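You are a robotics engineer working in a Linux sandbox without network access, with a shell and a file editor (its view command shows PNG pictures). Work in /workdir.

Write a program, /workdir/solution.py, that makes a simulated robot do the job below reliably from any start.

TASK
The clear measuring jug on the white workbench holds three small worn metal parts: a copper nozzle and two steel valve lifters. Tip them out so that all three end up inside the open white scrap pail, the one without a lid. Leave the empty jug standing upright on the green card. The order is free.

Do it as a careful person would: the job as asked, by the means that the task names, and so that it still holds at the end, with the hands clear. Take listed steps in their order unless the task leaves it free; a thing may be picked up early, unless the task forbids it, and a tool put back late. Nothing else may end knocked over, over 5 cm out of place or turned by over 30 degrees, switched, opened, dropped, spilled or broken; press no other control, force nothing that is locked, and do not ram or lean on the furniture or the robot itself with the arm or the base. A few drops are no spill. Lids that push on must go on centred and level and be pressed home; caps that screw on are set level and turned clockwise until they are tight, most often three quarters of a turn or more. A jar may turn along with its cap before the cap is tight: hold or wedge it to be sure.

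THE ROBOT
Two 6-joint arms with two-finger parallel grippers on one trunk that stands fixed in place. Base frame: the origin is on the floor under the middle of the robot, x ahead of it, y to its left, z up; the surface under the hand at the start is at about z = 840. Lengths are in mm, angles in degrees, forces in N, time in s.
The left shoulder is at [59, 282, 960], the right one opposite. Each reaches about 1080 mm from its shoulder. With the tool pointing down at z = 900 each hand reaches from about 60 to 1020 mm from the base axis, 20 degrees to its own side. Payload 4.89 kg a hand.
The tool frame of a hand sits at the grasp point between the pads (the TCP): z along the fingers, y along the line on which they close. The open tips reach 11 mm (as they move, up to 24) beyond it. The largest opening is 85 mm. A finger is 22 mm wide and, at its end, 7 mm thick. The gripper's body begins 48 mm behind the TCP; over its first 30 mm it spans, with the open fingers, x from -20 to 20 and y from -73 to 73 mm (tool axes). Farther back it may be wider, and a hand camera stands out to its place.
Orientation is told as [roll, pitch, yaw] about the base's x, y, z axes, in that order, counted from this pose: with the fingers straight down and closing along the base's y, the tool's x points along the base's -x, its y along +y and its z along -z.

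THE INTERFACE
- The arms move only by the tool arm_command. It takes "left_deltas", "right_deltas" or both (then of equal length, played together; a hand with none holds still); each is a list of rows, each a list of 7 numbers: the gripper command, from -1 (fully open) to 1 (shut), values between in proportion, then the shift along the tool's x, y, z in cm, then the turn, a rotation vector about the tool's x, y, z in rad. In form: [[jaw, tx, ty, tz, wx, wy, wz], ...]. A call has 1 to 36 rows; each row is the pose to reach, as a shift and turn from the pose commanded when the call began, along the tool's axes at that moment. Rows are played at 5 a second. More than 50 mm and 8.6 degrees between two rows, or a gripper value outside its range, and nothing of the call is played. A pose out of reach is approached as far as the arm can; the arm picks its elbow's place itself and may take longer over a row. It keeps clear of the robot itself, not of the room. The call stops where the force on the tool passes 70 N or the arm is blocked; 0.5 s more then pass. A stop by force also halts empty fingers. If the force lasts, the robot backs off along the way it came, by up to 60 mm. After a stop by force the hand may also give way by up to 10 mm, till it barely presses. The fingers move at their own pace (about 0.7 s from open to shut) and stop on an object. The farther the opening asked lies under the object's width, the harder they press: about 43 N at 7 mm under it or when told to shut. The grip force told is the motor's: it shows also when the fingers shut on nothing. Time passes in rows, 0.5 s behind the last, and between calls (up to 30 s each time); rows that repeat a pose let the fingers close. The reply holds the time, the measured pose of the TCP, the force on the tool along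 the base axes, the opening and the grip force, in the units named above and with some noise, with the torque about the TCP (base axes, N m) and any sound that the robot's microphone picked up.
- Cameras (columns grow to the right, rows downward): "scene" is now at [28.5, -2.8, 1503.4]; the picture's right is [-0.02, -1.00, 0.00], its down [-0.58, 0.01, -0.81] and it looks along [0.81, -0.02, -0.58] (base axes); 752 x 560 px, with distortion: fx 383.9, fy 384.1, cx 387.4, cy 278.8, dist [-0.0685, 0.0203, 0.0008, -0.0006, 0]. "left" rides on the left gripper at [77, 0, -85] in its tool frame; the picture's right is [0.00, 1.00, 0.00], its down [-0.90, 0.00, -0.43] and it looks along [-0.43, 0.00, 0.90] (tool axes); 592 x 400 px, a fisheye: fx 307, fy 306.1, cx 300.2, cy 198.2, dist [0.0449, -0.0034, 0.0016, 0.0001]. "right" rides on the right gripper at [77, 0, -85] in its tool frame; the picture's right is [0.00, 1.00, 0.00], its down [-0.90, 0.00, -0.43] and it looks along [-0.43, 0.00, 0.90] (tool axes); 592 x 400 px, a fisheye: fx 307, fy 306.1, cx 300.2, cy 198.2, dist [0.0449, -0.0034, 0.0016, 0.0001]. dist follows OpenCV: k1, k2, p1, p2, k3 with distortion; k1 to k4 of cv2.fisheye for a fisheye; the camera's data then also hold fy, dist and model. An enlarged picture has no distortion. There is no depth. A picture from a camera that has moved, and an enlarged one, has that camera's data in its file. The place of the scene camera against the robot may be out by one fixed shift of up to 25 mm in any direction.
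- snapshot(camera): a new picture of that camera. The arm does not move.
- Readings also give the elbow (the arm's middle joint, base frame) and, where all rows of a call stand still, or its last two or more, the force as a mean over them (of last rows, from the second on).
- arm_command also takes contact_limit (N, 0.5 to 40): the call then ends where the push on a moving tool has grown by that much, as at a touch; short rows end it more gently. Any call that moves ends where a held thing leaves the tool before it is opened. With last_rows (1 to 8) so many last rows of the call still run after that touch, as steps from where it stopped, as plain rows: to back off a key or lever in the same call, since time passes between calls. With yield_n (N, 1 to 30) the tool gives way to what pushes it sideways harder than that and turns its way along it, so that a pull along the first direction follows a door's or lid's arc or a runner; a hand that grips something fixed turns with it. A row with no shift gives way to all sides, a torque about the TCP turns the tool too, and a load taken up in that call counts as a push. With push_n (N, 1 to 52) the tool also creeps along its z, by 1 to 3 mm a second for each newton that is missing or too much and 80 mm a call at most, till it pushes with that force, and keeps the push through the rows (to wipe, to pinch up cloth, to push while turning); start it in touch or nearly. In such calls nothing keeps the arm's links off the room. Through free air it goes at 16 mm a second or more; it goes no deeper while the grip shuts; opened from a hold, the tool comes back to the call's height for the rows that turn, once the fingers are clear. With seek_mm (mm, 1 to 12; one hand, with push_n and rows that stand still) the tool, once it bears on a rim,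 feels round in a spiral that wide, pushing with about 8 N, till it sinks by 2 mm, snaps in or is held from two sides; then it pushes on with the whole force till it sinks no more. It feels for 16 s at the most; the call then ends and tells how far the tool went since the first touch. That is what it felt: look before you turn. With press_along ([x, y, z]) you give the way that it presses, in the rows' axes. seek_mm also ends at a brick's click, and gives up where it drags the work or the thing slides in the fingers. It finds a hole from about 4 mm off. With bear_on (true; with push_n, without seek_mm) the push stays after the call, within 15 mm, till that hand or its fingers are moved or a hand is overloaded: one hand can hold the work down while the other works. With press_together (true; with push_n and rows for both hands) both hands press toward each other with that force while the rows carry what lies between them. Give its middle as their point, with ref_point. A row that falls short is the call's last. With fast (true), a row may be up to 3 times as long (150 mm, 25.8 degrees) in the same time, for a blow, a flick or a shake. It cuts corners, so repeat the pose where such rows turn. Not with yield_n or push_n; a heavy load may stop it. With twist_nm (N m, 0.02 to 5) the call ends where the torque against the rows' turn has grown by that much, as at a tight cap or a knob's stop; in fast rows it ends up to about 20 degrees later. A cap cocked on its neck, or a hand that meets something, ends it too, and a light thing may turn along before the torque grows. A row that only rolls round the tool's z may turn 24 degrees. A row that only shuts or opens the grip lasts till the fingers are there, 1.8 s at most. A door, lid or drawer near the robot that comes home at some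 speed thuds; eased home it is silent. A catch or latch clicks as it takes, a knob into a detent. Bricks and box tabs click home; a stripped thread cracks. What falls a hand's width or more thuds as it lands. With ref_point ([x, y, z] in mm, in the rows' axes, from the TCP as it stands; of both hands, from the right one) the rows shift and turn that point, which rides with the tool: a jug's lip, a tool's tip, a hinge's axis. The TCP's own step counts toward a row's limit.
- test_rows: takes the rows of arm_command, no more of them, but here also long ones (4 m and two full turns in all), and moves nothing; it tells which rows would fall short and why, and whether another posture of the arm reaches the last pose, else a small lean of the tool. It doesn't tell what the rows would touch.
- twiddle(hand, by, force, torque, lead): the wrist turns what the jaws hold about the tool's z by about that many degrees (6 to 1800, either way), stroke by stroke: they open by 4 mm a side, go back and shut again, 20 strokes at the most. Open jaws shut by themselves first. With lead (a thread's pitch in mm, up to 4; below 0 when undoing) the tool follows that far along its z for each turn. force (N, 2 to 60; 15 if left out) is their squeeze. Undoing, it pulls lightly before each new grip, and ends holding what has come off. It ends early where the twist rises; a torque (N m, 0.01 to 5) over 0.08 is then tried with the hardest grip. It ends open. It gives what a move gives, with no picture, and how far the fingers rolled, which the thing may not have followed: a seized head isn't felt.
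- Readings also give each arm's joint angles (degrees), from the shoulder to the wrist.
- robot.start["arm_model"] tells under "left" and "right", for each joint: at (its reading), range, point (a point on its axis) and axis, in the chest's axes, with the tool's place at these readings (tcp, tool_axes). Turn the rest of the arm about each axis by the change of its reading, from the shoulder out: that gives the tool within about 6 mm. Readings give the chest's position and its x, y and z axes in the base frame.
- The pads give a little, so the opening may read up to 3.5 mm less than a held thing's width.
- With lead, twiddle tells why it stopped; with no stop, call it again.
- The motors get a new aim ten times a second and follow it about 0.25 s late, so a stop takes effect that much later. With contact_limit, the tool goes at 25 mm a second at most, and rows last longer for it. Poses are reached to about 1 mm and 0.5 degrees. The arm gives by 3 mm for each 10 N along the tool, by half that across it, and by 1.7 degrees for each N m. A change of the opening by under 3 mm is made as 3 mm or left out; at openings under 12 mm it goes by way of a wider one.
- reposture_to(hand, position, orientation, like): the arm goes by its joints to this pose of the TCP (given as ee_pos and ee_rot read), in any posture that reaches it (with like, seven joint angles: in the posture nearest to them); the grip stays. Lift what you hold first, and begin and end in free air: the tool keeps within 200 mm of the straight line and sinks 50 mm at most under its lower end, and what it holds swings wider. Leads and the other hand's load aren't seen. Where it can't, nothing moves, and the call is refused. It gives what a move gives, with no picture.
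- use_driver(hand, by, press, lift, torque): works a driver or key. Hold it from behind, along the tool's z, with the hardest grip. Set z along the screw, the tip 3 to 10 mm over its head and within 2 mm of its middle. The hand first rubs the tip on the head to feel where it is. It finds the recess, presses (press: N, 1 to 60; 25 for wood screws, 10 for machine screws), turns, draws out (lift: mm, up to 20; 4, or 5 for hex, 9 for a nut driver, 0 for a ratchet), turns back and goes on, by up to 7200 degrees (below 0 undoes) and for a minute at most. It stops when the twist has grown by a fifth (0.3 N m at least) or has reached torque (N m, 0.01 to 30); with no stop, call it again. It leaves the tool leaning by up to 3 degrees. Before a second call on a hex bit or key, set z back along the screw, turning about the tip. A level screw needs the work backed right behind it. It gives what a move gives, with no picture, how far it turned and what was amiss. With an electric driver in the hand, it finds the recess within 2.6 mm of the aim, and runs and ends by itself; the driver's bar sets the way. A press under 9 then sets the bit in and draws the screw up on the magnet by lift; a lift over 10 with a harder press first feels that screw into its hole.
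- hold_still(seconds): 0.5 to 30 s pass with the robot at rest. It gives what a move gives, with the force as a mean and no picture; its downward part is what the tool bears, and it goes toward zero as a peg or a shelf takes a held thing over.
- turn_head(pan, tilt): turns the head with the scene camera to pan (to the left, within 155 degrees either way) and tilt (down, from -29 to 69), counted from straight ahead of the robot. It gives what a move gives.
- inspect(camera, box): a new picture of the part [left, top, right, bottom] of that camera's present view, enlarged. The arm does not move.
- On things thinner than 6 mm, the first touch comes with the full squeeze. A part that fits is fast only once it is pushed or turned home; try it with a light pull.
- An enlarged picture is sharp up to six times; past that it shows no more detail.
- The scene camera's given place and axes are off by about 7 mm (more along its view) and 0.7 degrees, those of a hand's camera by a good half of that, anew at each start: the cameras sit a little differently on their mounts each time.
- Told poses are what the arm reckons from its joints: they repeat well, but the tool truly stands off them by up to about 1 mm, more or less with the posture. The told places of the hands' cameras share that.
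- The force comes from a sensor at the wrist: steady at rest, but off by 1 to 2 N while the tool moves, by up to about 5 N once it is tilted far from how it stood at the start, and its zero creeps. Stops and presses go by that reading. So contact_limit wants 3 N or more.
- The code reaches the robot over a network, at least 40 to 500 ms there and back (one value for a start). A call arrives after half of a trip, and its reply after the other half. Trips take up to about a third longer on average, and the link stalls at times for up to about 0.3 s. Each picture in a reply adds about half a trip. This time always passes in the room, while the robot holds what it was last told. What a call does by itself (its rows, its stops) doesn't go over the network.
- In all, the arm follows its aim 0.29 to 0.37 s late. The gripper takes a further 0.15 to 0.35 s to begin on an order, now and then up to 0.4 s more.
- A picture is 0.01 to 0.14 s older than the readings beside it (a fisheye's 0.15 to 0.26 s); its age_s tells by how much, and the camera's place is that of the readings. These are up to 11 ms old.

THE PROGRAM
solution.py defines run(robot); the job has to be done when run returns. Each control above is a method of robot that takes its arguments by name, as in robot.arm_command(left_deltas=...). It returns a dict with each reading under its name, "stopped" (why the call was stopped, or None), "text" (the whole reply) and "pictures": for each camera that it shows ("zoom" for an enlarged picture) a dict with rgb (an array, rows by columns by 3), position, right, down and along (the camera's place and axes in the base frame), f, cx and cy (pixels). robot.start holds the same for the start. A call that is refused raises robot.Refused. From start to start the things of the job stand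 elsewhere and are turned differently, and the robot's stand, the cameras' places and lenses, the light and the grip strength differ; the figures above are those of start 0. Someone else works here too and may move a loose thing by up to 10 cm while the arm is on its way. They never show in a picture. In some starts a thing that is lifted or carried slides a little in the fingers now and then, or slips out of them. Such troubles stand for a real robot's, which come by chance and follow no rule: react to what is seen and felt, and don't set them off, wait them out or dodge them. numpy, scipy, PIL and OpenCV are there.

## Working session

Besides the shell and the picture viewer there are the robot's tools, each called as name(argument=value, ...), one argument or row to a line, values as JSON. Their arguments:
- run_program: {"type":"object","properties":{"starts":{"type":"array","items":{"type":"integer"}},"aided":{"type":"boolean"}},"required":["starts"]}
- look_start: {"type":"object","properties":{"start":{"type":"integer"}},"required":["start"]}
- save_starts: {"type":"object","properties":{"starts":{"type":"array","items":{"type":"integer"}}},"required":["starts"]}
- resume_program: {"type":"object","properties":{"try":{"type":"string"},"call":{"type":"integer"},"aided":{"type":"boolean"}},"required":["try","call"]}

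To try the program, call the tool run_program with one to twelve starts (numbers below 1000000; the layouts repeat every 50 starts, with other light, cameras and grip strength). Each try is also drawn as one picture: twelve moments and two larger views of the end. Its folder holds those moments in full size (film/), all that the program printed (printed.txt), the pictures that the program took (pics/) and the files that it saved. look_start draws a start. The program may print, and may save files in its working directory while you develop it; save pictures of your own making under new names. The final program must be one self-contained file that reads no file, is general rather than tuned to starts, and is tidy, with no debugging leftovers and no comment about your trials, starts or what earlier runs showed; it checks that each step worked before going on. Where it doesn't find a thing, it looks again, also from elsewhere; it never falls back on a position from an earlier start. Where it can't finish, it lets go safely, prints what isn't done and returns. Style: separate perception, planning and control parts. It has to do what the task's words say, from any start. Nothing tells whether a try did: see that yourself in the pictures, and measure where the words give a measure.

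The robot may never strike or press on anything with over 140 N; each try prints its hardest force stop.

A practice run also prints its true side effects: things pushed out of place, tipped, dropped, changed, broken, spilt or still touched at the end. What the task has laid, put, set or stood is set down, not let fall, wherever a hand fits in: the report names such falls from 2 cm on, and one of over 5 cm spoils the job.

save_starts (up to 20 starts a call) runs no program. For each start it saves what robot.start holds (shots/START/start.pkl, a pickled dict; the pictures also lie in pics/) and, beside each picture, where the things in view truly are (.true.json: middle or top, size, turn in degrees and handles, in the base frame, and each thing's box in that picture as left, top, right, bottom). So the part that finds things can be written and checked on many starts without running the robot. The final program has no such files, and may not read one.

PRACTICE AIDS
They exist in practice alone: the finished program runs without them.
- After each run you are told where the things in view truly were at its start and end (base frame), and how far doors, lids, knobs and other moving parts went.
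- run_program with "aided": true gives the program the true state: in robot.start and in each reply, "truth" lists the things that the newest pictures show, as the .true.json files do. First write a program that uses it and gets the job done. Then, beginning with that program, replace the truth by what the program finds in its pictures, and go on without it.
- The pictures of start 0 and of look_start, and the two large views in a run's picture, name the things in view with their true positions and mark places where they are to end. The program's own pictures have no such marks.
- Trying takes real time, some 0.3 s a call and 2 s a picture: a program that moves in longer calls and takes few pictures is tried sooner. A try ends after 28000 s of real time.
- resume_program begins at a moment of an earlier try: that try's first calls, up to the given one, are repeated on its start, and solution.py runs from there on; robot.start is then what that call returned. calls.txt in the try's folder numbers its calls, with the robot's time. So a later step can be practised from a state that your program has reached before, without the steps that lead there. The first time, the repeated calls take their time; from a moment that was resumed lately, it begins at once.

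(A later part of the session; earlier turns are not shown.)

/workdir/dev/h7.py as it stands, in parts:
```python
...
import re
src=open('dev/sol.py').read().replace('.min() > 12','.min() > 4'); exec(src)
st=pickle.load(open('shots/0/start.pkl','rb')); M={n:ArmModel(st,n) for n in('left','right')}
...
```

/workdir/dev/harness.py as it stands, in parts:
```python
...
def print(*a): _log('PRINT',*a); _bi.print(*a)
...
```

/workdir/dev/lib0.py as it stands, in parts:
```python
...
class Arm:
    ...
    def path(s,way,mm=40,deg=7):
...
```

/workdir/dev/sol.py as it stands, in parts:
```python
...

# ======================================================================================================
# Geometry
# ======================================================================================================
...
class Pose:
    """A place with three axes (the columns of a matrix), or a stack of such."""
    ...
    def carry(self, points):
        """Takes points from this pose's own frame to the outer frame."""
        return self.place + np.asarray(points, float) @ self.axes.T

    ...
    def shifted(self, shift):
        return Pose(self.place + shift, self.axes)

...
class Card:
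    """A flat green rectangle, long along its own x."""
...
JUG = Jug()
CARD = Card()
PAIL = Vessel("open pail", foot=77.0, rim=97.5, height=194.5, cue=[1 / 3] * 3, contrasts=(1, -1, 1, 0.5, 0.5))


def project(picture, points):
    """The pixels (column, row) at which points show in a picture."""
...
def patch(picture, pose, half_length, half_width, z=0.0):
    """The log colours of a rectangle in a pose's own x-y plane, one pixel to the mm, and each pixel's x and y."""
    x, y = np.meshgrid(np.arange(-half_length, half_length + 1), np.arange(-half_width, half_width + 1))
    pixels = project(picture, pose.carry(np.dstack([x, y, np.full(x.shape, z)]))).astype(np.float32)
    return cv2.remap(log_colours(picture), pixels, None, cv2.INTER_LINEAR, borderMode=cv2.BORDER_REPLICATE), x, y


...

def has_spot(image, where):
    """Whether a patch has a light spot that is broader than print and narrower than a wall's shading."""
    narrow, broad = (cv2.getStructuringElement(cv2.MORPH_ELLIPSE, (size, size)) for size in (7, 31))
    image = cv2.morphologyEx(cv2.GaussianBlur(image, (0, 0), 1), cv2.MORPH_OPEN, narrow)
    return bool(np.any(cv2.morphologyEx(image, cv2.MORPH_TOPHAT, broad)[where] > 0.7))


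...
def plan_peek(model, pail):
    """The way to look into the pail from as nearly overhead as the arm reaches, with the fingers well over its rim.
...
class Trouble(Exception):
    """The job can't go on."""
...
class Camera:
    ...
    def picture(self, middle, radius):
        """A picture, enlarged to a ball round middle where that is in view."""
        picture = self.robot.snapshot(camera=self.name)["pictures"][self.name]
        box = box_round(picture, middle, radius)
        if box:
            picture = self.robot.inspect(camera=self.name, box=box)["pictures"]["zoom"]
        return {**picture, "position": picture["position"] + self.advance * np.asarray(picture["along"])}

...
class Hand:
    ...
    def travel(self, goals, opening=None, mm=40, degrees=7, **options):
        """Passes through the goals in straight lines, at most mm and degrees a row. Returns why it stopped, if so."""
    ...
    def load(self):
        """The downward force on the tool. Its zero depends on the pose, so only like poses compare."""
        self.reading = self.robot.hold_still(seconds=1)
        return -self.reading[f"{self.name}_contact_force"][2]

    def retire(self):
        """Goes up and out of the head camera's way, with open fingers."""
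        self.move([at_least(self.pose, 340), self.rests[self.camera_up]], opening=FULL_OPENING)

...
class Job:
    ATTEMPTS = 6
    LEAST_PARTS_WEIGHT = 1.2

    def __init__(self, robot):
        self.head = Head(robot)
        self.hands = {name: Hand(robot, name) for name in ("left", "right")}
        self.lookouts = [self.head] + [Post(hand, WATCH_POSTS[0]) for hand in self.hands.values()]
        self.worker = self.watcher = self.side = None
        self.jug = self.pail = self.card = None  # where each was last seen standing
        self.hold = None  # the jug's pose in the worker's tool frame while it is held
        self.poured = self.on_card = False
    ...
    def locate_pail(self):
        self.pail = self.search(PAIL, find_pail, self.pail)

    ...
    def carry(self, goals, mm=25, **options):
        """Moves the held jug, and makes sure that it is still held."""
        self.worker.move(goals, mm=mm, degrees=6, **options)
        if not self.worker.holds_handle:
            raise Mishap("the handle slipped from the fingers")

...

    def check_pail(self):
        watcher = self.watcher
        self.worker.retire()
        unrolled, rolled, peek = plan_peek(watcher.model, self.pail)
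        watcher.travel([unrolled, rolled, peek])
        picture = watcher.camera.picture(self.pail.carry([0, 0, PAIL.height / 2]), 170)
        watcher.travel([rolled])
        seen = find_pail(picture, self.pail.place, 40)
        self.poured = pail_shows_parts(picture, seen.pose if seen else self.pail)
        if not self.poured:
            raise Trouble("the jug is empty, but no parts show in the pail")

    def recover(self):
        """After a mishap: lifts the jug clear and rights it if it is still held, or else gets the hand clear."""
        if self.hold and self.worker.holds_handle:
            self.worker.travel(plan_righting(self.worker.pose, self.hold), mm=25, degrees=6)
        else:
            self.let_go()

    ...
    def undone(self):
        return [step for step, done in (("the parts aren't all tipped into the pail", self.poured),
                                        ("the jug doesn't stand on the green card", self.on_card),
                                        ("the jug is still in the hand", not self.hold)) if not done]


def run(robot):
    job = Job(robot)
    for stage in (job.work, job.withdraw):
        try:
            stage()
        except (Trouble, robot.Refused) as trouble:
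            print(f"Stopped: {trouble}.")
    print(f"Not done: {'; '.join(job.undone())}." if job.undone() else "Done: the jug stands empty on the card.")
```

View /workdir/v/peeks.png

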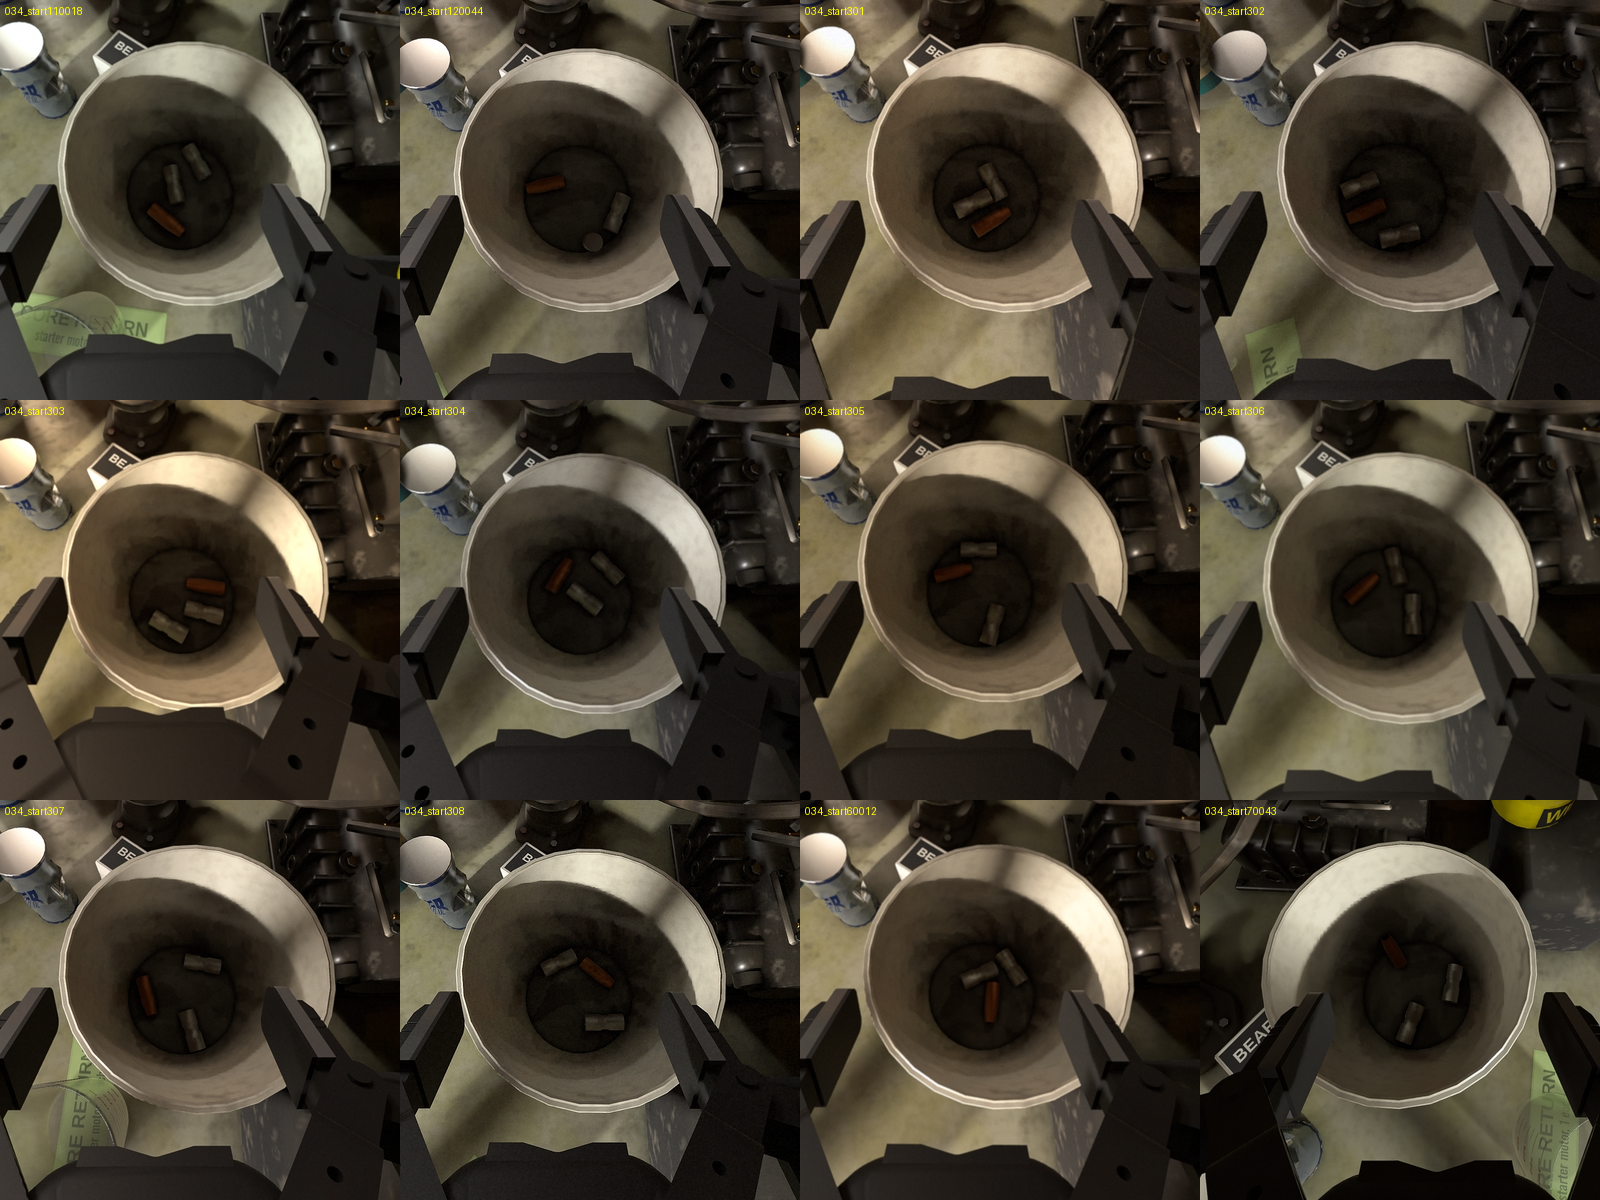

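View /workdir/runs/034_start70043/film.png

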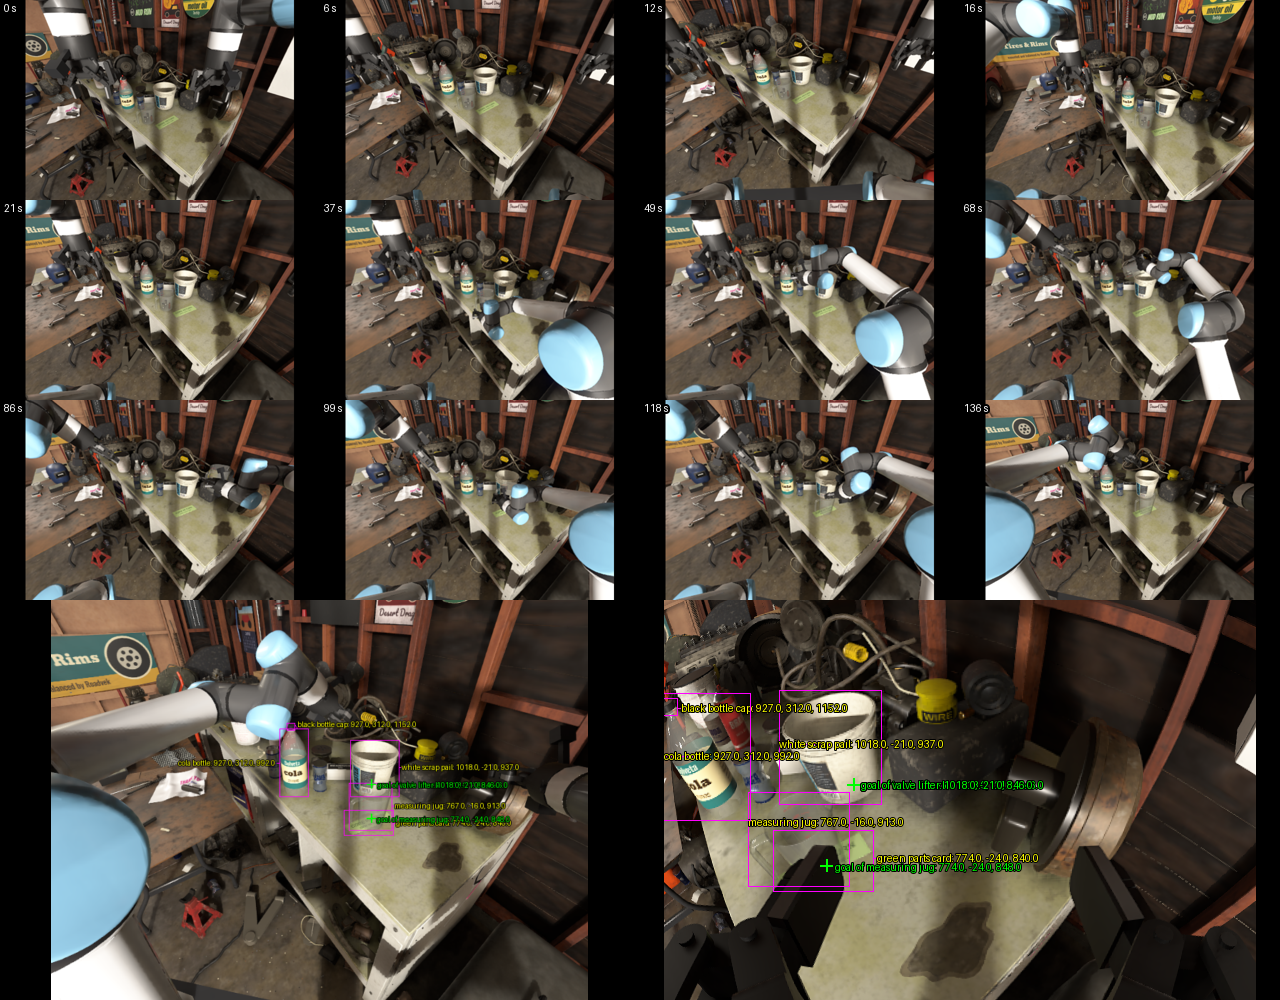

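```bash
cd /workdir && cat > dev/y7.py <<'E'
import pickle, numpy as np, sys, glob, cv2
sys.path.insert(0,'dev')
import sol as S
from PIL import Image, ImageDraw
fs=sorted(glob.glob('runs/*/peek.pkl'))[-12:]
def disc(n): return cv2.getStructuringElement(cv2.MORPH_ELLIPSE,(n,n))
rows=[]
for k,f in enumerate(fs):
    p,place,axes,T=pickle.load(open(f,'rb')); p['rgb']=cv2.imdecode(p['jpg'],1)
    pail=S.Pose(place,axes)
    c,x,y=S.patch(p,pail,110,110,z=20.0)
    c=cv2.GaussianBlur(c,(0,0),1.5)
    inside=np.hypot(x,y)<S.PAIL.foot
    c=c-np.median(c[inside],axis=0)
    th=lambda im:cv2.morphologyEx(cv2.morphologyEx(im,cv2.MORPH_OPEN,disc(7)),cv2.MORPH_TOPHAT,disc(45))
    cu=c[...,0]-c[...,1]; g=th(c[...,1])
    v=lambda a,s:np.repeat(np.clip(a*s*255,0,255).astype(np.uint8)[...,None],3,2)
    a=np.clip(np.exp(c)*70,0,255).astype(np.uint8); cv2.circle(a,(110,110),77,(0,255,0),1)
    rows.append(np.hstack([a,v(cu,1.2),v(g,1.0)]))
    print(f,(place-T['white scrap pail']['centre'])[:2].round(1),cu[inside].max().round(2),g[inside].max().round(2))
Image.fromarray(np.hstack([np.vstack(rows[:6]),np.vstack(rows[6:])])).save('v/floors.png')
E
python3 dev/y7.py
```

```text
runs/034_start110018/peek.pkl [-4.1 -5.2] 0.45 0.96
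runs/034_start120044/peek.pkl [-1.8 -7.7] 0.47 1.12
runs/034_start301/peek.pkl [-8.4 -5.7] 0.46 1.34
runs/034_start302/peek.pkl [-13.9   1.5] 0.45 1.26
runs/034_start303/peek.pkl [ 1.7 -1. ] 0.43 1.31
runs/034_start304/peek.pkl [-1.3 -1.9] 0.47 1.17
runs/034_start305/peek.pkl [-4.4 -5.8] 0.47 1.2
runs/034_start306/peek.pkl [-4.6 -1.2] 0.47 1.03
runs/034_start307/peek.pkl [-4.2 -2.7] 0.52 1.0
runs/034_start308/peek.pkl [-2.1 -4.5] 0.47 1.21
runs/034_start60012/peek.pkl [-6.2 -2.8] 0.45 1.28
runs/034_start70043/peek.pkl [-8.9  4.3] 0.46 1.17
```

View /workdir/v/floors.png

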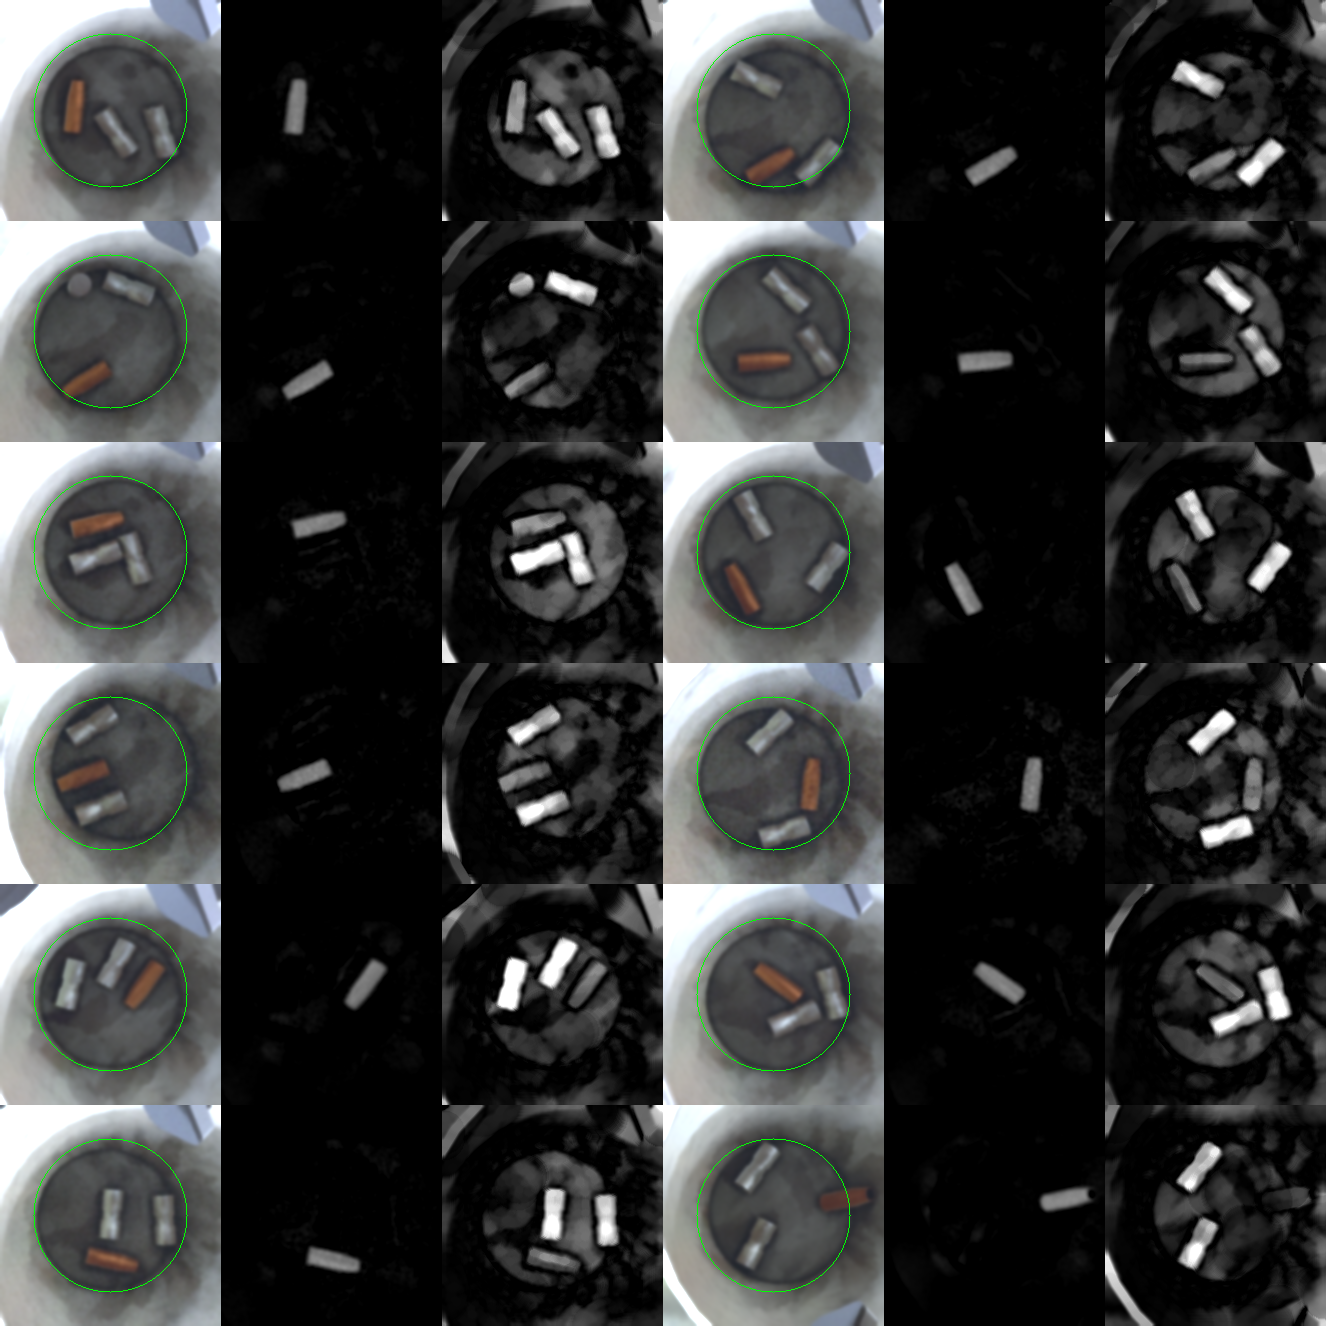

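```bash
cd /workdir && python3 - <<'E'
s=open('dev/sol.py').read()
def rep(a,b):
    global s
    assert s.count(a)==1,(s.count(a),a)
    s=s.replace(a,b)
a=s.index('def has_spot'); b=s.index('# ======================================================================================================\n# Planning')
s=s[:a]+'''def spot_areas(image, where, contrast):
    """The areas of a patch's light spots that are broader than print and narrower than a wall's shading."""
    narrow, broad = (cv2.getStructuringElement(cv2.MORPH_ELLIPSE, (size, size)) for size in (7, 31))
    image = cv2.morphologyEx(cv2.GaussianBlur(image, (0, 0), 1), cv2.MORPH_OPEN, narrow)
    light = where & (cv2.morphologyEx(image, cv2.MORPH_TOPHAT, broad) > contrast)
    return np.bincount(cv2.connectedComponents(light.astype(np.uint8))[1].ravel())[1:]


def jug_shows_parts(picture, jug):
    """Seen from above, parts in the clear jug are darker than the bench."""
    colours, x, y = patch(picture, jug, 70, 70, z=25.0)
    return spot_areas(-colours[..., 1], np.hypot(x, y) < JUG.foot + 3, 0.7).size > 0


def count_parts(picture, pail):
    """Seen from above, copper is redder than the pail's shaded floor and steel is lighter. Parts may touch."""
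    colours, x, y = patch(picture, pail, 120, 120, z=20.0)
    floor = np.hypot(x, y) < PAIL.foot + 10
    areas = np.r_[spot_areas(colours[..., 0] - colours[..., 1], floor, 0.25), spot_areas(colours[..., 2], floor, 0.5)]
    return int(np.ceil(areas[areas > PART_AREAS[0]] / PART_AREAS[1]).sum())


'''+s[b:]
rep('''CARD = Card()
''','''CARD = Card()
''')
rep('''contrasts=(1, -1, 1, 0.5, 0.5))
''','''contrasts=(1, -1, 1, 0.5, 0.5))
PART_AREAS = (150, 1300)  # the least and the most square mm that one part shows, on its end or on its side
''')
open('dev/sol.py','w').write(s)
E
cat > dev/y8.py <<'E'
import pickle, numpy as np, sys, glob, cv2
sys.path.insert(0,'dev')
import sol as S
fs=sorted(glob.glob('runs/*/peek.pkl'))
rng=np.random.default_rng(0)
for f in fs:
    p,place,axes,T=pickle.load(open(f,'rb')); p['rgb']=cv2.imdecode(p['jpg'],1)
    pail=S.Pose(place,axes)
    c,x,y=S.patch(p,pail,120,120,z=20.0); fl=np.hypot(x,y)<87
    big=lambda a:sorted(a[a>20].tolist(),reverse=True)
    print(f[5:22],'cu',[big(S.spot_areas(c[...,0]-c[...,1],fl,t)) for t in (0.15,0.25)],'steel',[big(S.spot_areas(c[...,2],fl,t)) for t in (0.4,0.5,0.6)],
          [S.count_parts(p,pail.shifted(np.r_[rng.uniform(-12,12,2),0])) for _ in range(8)])
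E
python3 dev/y8.py
```

```text
034_start110018/p cu [[1010], [848]] steel [[937, 860, 45, 27], [833, 695], [712, 547]] [3, 3, 3, 3, 3, 3, 3, 3]
034_start120044/p cu [[971], [851]] steel [[929, 400], [824, 322], [711, 162]] [3, 3, 3, 3, 3, 3, 3, 3]
034_start301/peek cu [[986], [839]] steel [[1002, 891], [938, 785], [854, 629]] [3, 3, 3, 3, 3, 3, 3, 3]
034_start302/peek cu [[1047], [914]] steel [[836, 804], [680, 638], [574, 307, 51]] [3, 3, 3, 3, 3, 3, 3, 3]
034_start303/peek cu [[1003], [838]] steel [[1018, 953], [971, 900], [924, 843]] [3, 3, 3, 3, 3, 3, 3, 3]
034_start304/peek cu [[977], [833]] steel [[921, 901], [853, 832], [767, 695]] [3, 3, 3, 3, 3, 3, 3, 3]
034_start305/peek cu [[1039], [908]] steel [[949, 863], [843, 741], [745, 608]] [3, 3, 3, 3, 3, 3, 3, 3]
034_start306/peek cu [[1001], [857]] steel [[867, 750], [748, 365, 160], [634, 240, 113]] [4, 4, 4, 4, 4, 4, 4, 4]
034_start307/peek cu [[977], [861]] steel [[984, 884], [895, 648], [804, 551]] [3, 3, 3, 3, 3, 3, 3, 3]
034_start308/peek cu [[992], [866]] steel [[984, 936], [885, 881], [825, 767]] [3, 3, 3, 3, 3, 3, 3, 3]
034_start60012/pe cu [[1016], [872]] steel [[981, 898], [878, 779], [721, 642]] [3, 3, 3, 3, 3, 3, 3, 3]
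034_start70043/pe cu [[737], [638]] steel [[981, 823], [901, 667], [718, 344, 89]] [3, 3, 3, 3, 3, 3, 3, 3]
```

```bash
cd /workdir && python3 - <<'E'
s=open('dev/sol.py').read()
def rep(a,b):
    global s
    assert s.count(a)==1,(s.count(a),a)
    s=s.replace(a,b)
rep('floor, 0.25), spot_areas(colours[..., 2], floor, 0.5)]','floor, 0.2), spot_areas(colours[..., 2], floor, 0.4)]')
a=s.index('    def check_pail'); b=s.index('    def recover')
s=s[:a]+'''    def check_pail(self):
        watcher = self.watcher
        self.worker.retire()
        self.locate_pail()
        unrolled, rolled, peek = plan_peek(watcher.model, self.pail)
        watcher.travel([unrolled, rolled, peek])
        count = count_parts(watcher.camera.picture(self.pail.place, 170), self.pail)
        watcher.travel([rolled])
        self.poured = count >= self.PARTS
        if not self.poured:
            raise Trouble(f"the jug is empty, but the pail shows only {count} of the {self.PARTS} parts")

'''+s[b:]
rep('''    ATTEMPTS = 6
''','''    ATTEMPTS = 6
    PARTS = 3
''')
rep('''    print(f"Not done: {'; '.join(job.undone())}." if job.undone() else "Done: the jug stands empty on the card.")''',
'''    undone = "; ".join(job.undone())
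    print(f"Not done: {undone}." if undone else "Done: the parts lie in the pail and the jug stands on the card.")''')
open('dev/sol.py','w').write(s)
E
cat > dev/y9.py <<'E'
import pickle, numpy as np, sys, glob, cv2
sys.path.insert(0,'dev')
import sol as S
rng=np.random.default_rng(0)
for f in sorted(glob.glob('runs/*/peek.pkl')):
    p,place,axes,T=pickle.load(open(f,'rb')); rgb=p['rgb']=cv2.imdecode(p['jpg'],1)
    pail=S.Pose(place,axes)
    c,x,y=S.patch(p,pail,120,120,z=20.0); fl=np.hypot(x,y)<87
    full=[S.count_parts(p,pail.shifted(np.r_[rng.uniform(-12,12,2),0])) for _ in range(8)]
    gains=[]
    for g in (0.6,1.5):
        gains.append(S.count_parts({**p,'rgb':np.clip(rgb*g+rng.normal(0,2,rgb.shape),0,255).astype(np.uint8)},pail))
    # paint out one part at a time
    cu=cv2.GaussianBlur(c[...,0]-c[...,1],(0,0),1); k=cv2.getStructuringElement(cv2.MORPH_ELLIPSE,(31,31))
    m=((cv2.morphologyEx(cu,cv2.MORPH_TOPHAT,k)>0.25)|(cv2.morphologyEx(cv2.morphologyEx(cv2.GaussianBlur(c[...,2],(0,0),1),cv2.MORPH_OPEN,np.ones((5,5))),cv2.MORPH_TOPHAT,k)>0.42))&fl
    n,lab,st,_=cv2.connectedComponentsWithStats(m.astype(np.uint8)); out=[]
    px=S.project(p,pail.carry(np.dstack([x,y,np.full(x.shape,20.)]))).round().astype(int)
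    for i in range(1,n):
        if st[i,4]<200: continue
        mask=np.zeros(rgb.shape[:2],np.uint8); mask[px[lab==i][:,1],px[lab==i][:,0]]=1
        mask=cv2.dilate(mask,np.ones((9,9),np.uint8))
        out.append(S.count_parts({**p,'rgb':cv2.inpaint(rgb,mask,3,cv2.INPAINT_TELEA)},pail))
    print(f[5:22],full,gains,'painted out:',out,'0.33:',sorted(a for a in S.spot_areas(c[...,2],fl,0.33).tolist() if a>20))
E
python3 dev/y9.py; awk 'length>120' dev/sol.py; python3 -m pyflakes dev/sol.py 2>&1 | head; diff dev/final.py dev/sol.py
```

```text
034_start110018/p [3, 3, 3, 3, 3, 3, 3, 3] [3, 5] painted out: [2, 2, 2] 0.33: [265, 944, 1014]
034_start120044/p [3, 3, 3, 3, 3, 3, 3, 3] [3, 3] painted out: [2, 2, 2] 0.33: [43, 422, 980]
034_start301/peek [3, 3, 3, 3, 3, 3, 3, 3] [3, 4] painted out: [2, 2, 2] 0.33: [33, 48, 141, 949, 1047]
034_start302/peek [3, 3, 3, 3, 3, 3, 3, 3] [3, 3] painted out: [2, 2, 2] 0.33: [904, 924]
034_start303/peek [3, 3, 3, 3, 3, 3, 3, 3] [3, 3] painted out: [2, 2, 2] 0.33: [992, 1051]
034_start304/peek [3, 3, 3, 3, 3, 3, 3, 3] [3, 3] painted out: [2, 2, 2] 0.33: [948, 969]
034_start305/peek [3, 3, 3, 3, 3, 3, 3, 3] [3, 3] painted out: [2, 2, 2] 0.33: [926, 1010]
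034_start306/peek [3, 3, 3, 3, 3, 3, 3, 3] [3, 4] painted out: [2, 2, 2] 0.33: [886, 947]
034_start307/peek [3, 3, 3, 3, 3, 3, 3, 3] [3, 3] painted out: [2, 2, 2] 0.33: [46, 961, 1028]
034_start308/peek [3, 3, 3, 3, 3, 3, 3, 3] [3, 4] painted out: [2, 2, 2] 0.33: [79, 979, 1027]
034_start60012/pe [3, 3, 3, 3, 3, 3, 3, 3] [3, 3] painted out: [2, 2, 2] 0.33: [968, 1037]
034_start70043/pe [3, 3, 3, 3, 3, 3, 3, 3] [3, 3] painted out: [2, 2, 2] 0.33: [949, 1020]
python3.13: No module named pyflakes
163a164
> PART_AREAS = (150, 1300)  # the least and the most square mm that one part shows, on its end or on its side
297,298c298,299
< def find_jug(picture, middle, reach, pail):
<     """The standing jug, clear of the pail: first its round body, then the heading of its handle."""
---
> def find_jug(picture, middle, reach, pail, last_seen=None):
>     """The standing jug, clear of the pail: as last seen, or else by its round body and then its handle's heading."""
300c301
<     sightings = []
---
>     poses = [last_seen] if last_seen else []
304,305c305,306
<             pose = edges.best(JUG, pose.stepped(lattice(about_z=np.arange(0, 360, 2))), 1.5).pose
<             sightings.append(edges.refine(JUG, pose, (1, 1, 1.5, 0, 0, 1), (1.5, 1, 0)))
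---
>             poses.append(edges.best(JUG, pose.stepped(lattice(about_z=np.arange(0, 360, 2))), 1.5).pose)
>     sightings = [edges.refine(JUG, pose, (1, 1, 1.5, 0, 0, 1), (1.5, 1, 0)) for pose in poses]
335,336c336,337
< def has_spot(image, where):
<     """Whether a patch has a light spot that is broader than print and narrower than a wall's shading."""
---
> def spot_areas(image, where, contrast):
>     """The areas of a patch's light spots that are broader than print and narrower than a wall's shading."""
339c340,341
<     return bool(np.any(cv2.morphologyEx(image, cv2.MORPH_TOPHAT, broad)[where] > 0.7))
---
>     light = where & (cv2.morphologyEx(image, cv2.MORPH_TOPHAT, broad) > contrast)
>     return np.bincount(cv2.connectedComponents(light.astype(np.uint8))[1].ravel())[1:]
345c347
<     return has_spot(-colours[..., 1], np.hypot(x, y) < JUG.foot + 3)
---
>     return spot_areas(-colours[..., 1], np.hypot(x, y) < JUG.foot + 3, 0.7).size > 0
348,354c350,355
< def pail_shows_parts(picture, pail):
<     """Parts are lighter than the pail's shaded floor, as far as the near rim lets that be seen."""
<     colours, x, y = patch(picture, pail, 110, 110, z=20.0)
<     eye = pail.inverse().carry(picture["position"])
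<     share = (PAIL.height - 20) / (eye[2] - 20)
<     in_sight = np.hypot(x + share * (eye[0] - x), y + share * (eye[1] - y)) < PAIL.rim - 18
<     return has_spot(colours[..., 0], in_sight & (np.hypot(x, y) < PAIL.foot))
---
> def count_parts(picture, pail):
>     """Seen from above, copper is redder than the pail's shaded floor and steel is lighter. Parts may touch."""
>     colours, x, y = patch(picture, pail, 120, 120, z=20.0)
>     floor = np.hypot(x, y) < PAIL.foot + 10
>     areas = np.r_[spot_areas(colours[..., 0] - colours[..., 1], floor, 0.2), spot_areas(colours[..., 2], floor, 0.4)]
>     return int(np.ceil(areas[areas > PART_AREAS[0]] / PART_AREAS[1]).sum())
363a365
> FAR_POSTURE = [15, 40, 0, 50, 120, 90, 160]  # the wrist stretched out and the camera rolled nearly to the top
400c402
<     def solve(self, goal, joints=CAMERA_UP_POSTURE):
---
>     def solve(self, goal, joints):
414,415c416
<     def reaches(self, poses):
<         joints = CAMERA_UP_POSTURE
---
>     def reaches(self, poses, joints=CAMERA_UP_POSTURE):
452,457c453,463
<     """Looks into the pail from as nearly overhead as the arm reaches, with the fingers well over its rim."""
<     heading = model.bearing(pail.place)
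<     axes = tool_axes(heading, 35)
<     overhead = Pose(pail.carry([0, 0, PAIL.height + 200]) - axes @ CAMERA_MOUNT, axes)
<     poses = [overhead.shifted(-short * level(heading)) for short in range(120, 300, 10)]
<     return next((pose for pose in poses if model.reaches([pose])), poses[-1])
---
>     """The way to look into the pail from as nearly overhead as the arm reaches, with the fingers well over its rim.
> 
>     The hand first rolls its camera to the top. It points a little aside, as it can't roll by a full half turn.
>     """
>     bearing = model.bearing(pail.place)
>     axes = tool_axes(bearing - 25 * np.sign(model.shoulder[1]), 45)
>     overhead = Pose(pail.carry([0, 0, PAIL.height + 210]) - axes @ CAMERA_MOUNT, axes)
>     poses = [overhead.shifted(-short * level(bearing)) for short in range(60, 300, 10)]
>     peek = next((pose for pose in poses if model.reaches([pose], FAR_POSTURE)), poses[-1])
>     rolled = peek.shifted(130 * UP - 280 * level(bearing))
>     return Pose(rolled.place, tool_axes(bearing, 45, camera_up=False)), rolled, peek
677c683
<                                                    like=self.model.solve(ready).tolist())
---
>                                                    like=self.model.solve(ready, CAMERA_UP_POSTURE).tolist())
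695a702
>     PARTS = 3
702c709
<         self.worker = self.side = None
---
>         self.worker = self.watcher = self.side = None
738c745
<         seen = find_jug(picture, self.jug.place, reach, self.pail)
---
>         seen = find_jug(picture, self.jug.place, reach, self.pail, self.jug)
782,783c789,790
<         watcher = next(hand for hand in self.hands.values() if hand is not self.worker)
<         self.lookouts = [Post(watcher, eye) for eye in WATCH_POSTS] + [self.head]
---
>         self.watcher = next(hand for hand in self.hands.values() if hand is not self.worker)
>         self.lookouts = [Post(self.watcher, eye) for eye in WATCH_POSTS] + [self.head]
908,913c915,922
<         worker = self.worker
<         worker.travel([plan_peek(worker.model, self.pail)])
<         picture = worker.camera.picture(self.pail.carry([0, 0, PAIL.height / 2]), 170)
<         worker.travel([worker.rests[True]])
<         seen = find_pail(picture, self.pail.place, 40)
<         self.poured = pail_shows_parts(picture, seen.pose if seen else self.pail)
---
>         watcher = self.watcher
>         self.worker.retire()
>         self.locate_pail()
>         unrolled, rolled, peek = plan_peek(watcher.model, self.pail)
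>         watcher.travel([unrolled, rolled, peek])
>         count = count_parts(watcher.camera.picture(self.pail.place, 170), self.pail)
>         watcher.travel([rolled])
>         self.poured = count >= self.PARTS
915c924
<             raise Trouble("the jug is empty, but no parts show in the pail")
---
>             raise Trouble(f"the jug is empty, but the pail shows only {count} of the {self.PARTS} parts")
965c974,975
<     print(f"Not done: {'; '.join(job.undone())}." if job.undone() else "Done: the jug stands empty on the card.")
---
>     undone = "; ".join(job.undone())
>     print(f"Not done: {undone}." if undone else "Done: the parts lie in the pail and the jug stands on the card.")
```

```bash
cd /workdir && cp dev/sol.py dev/final2.py && cp dev/sol.py solution.py && python3 - <<'E'
import ast,re
s=open('solution.py').read(); t=ast.parse(s)
names=set()
for n in ast.walk(t):
    if isinstance(n,(ast.FunctionDef,ast.ClassDef)): names.add(n.name)
    elif isinstance(n,ast.Name) and isinstance(n.ctx,ast.Store): names.add(n.id)
    elif isinstance(n,ast.Attribute) and isinstance(n.ctx,ast.Store): names.add(n.attr)
print('unused:',[n for n in names if len(re.findall(r'\b'+n+r'\b',s))<2], 'open(' in s)
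E
md5sum solution.py
```

```text
unused: ['__getitem__', '__matmul__', 'run'] False
c772e1e5f9b0b4265adce5fdbab7ad0d  solution.py
```

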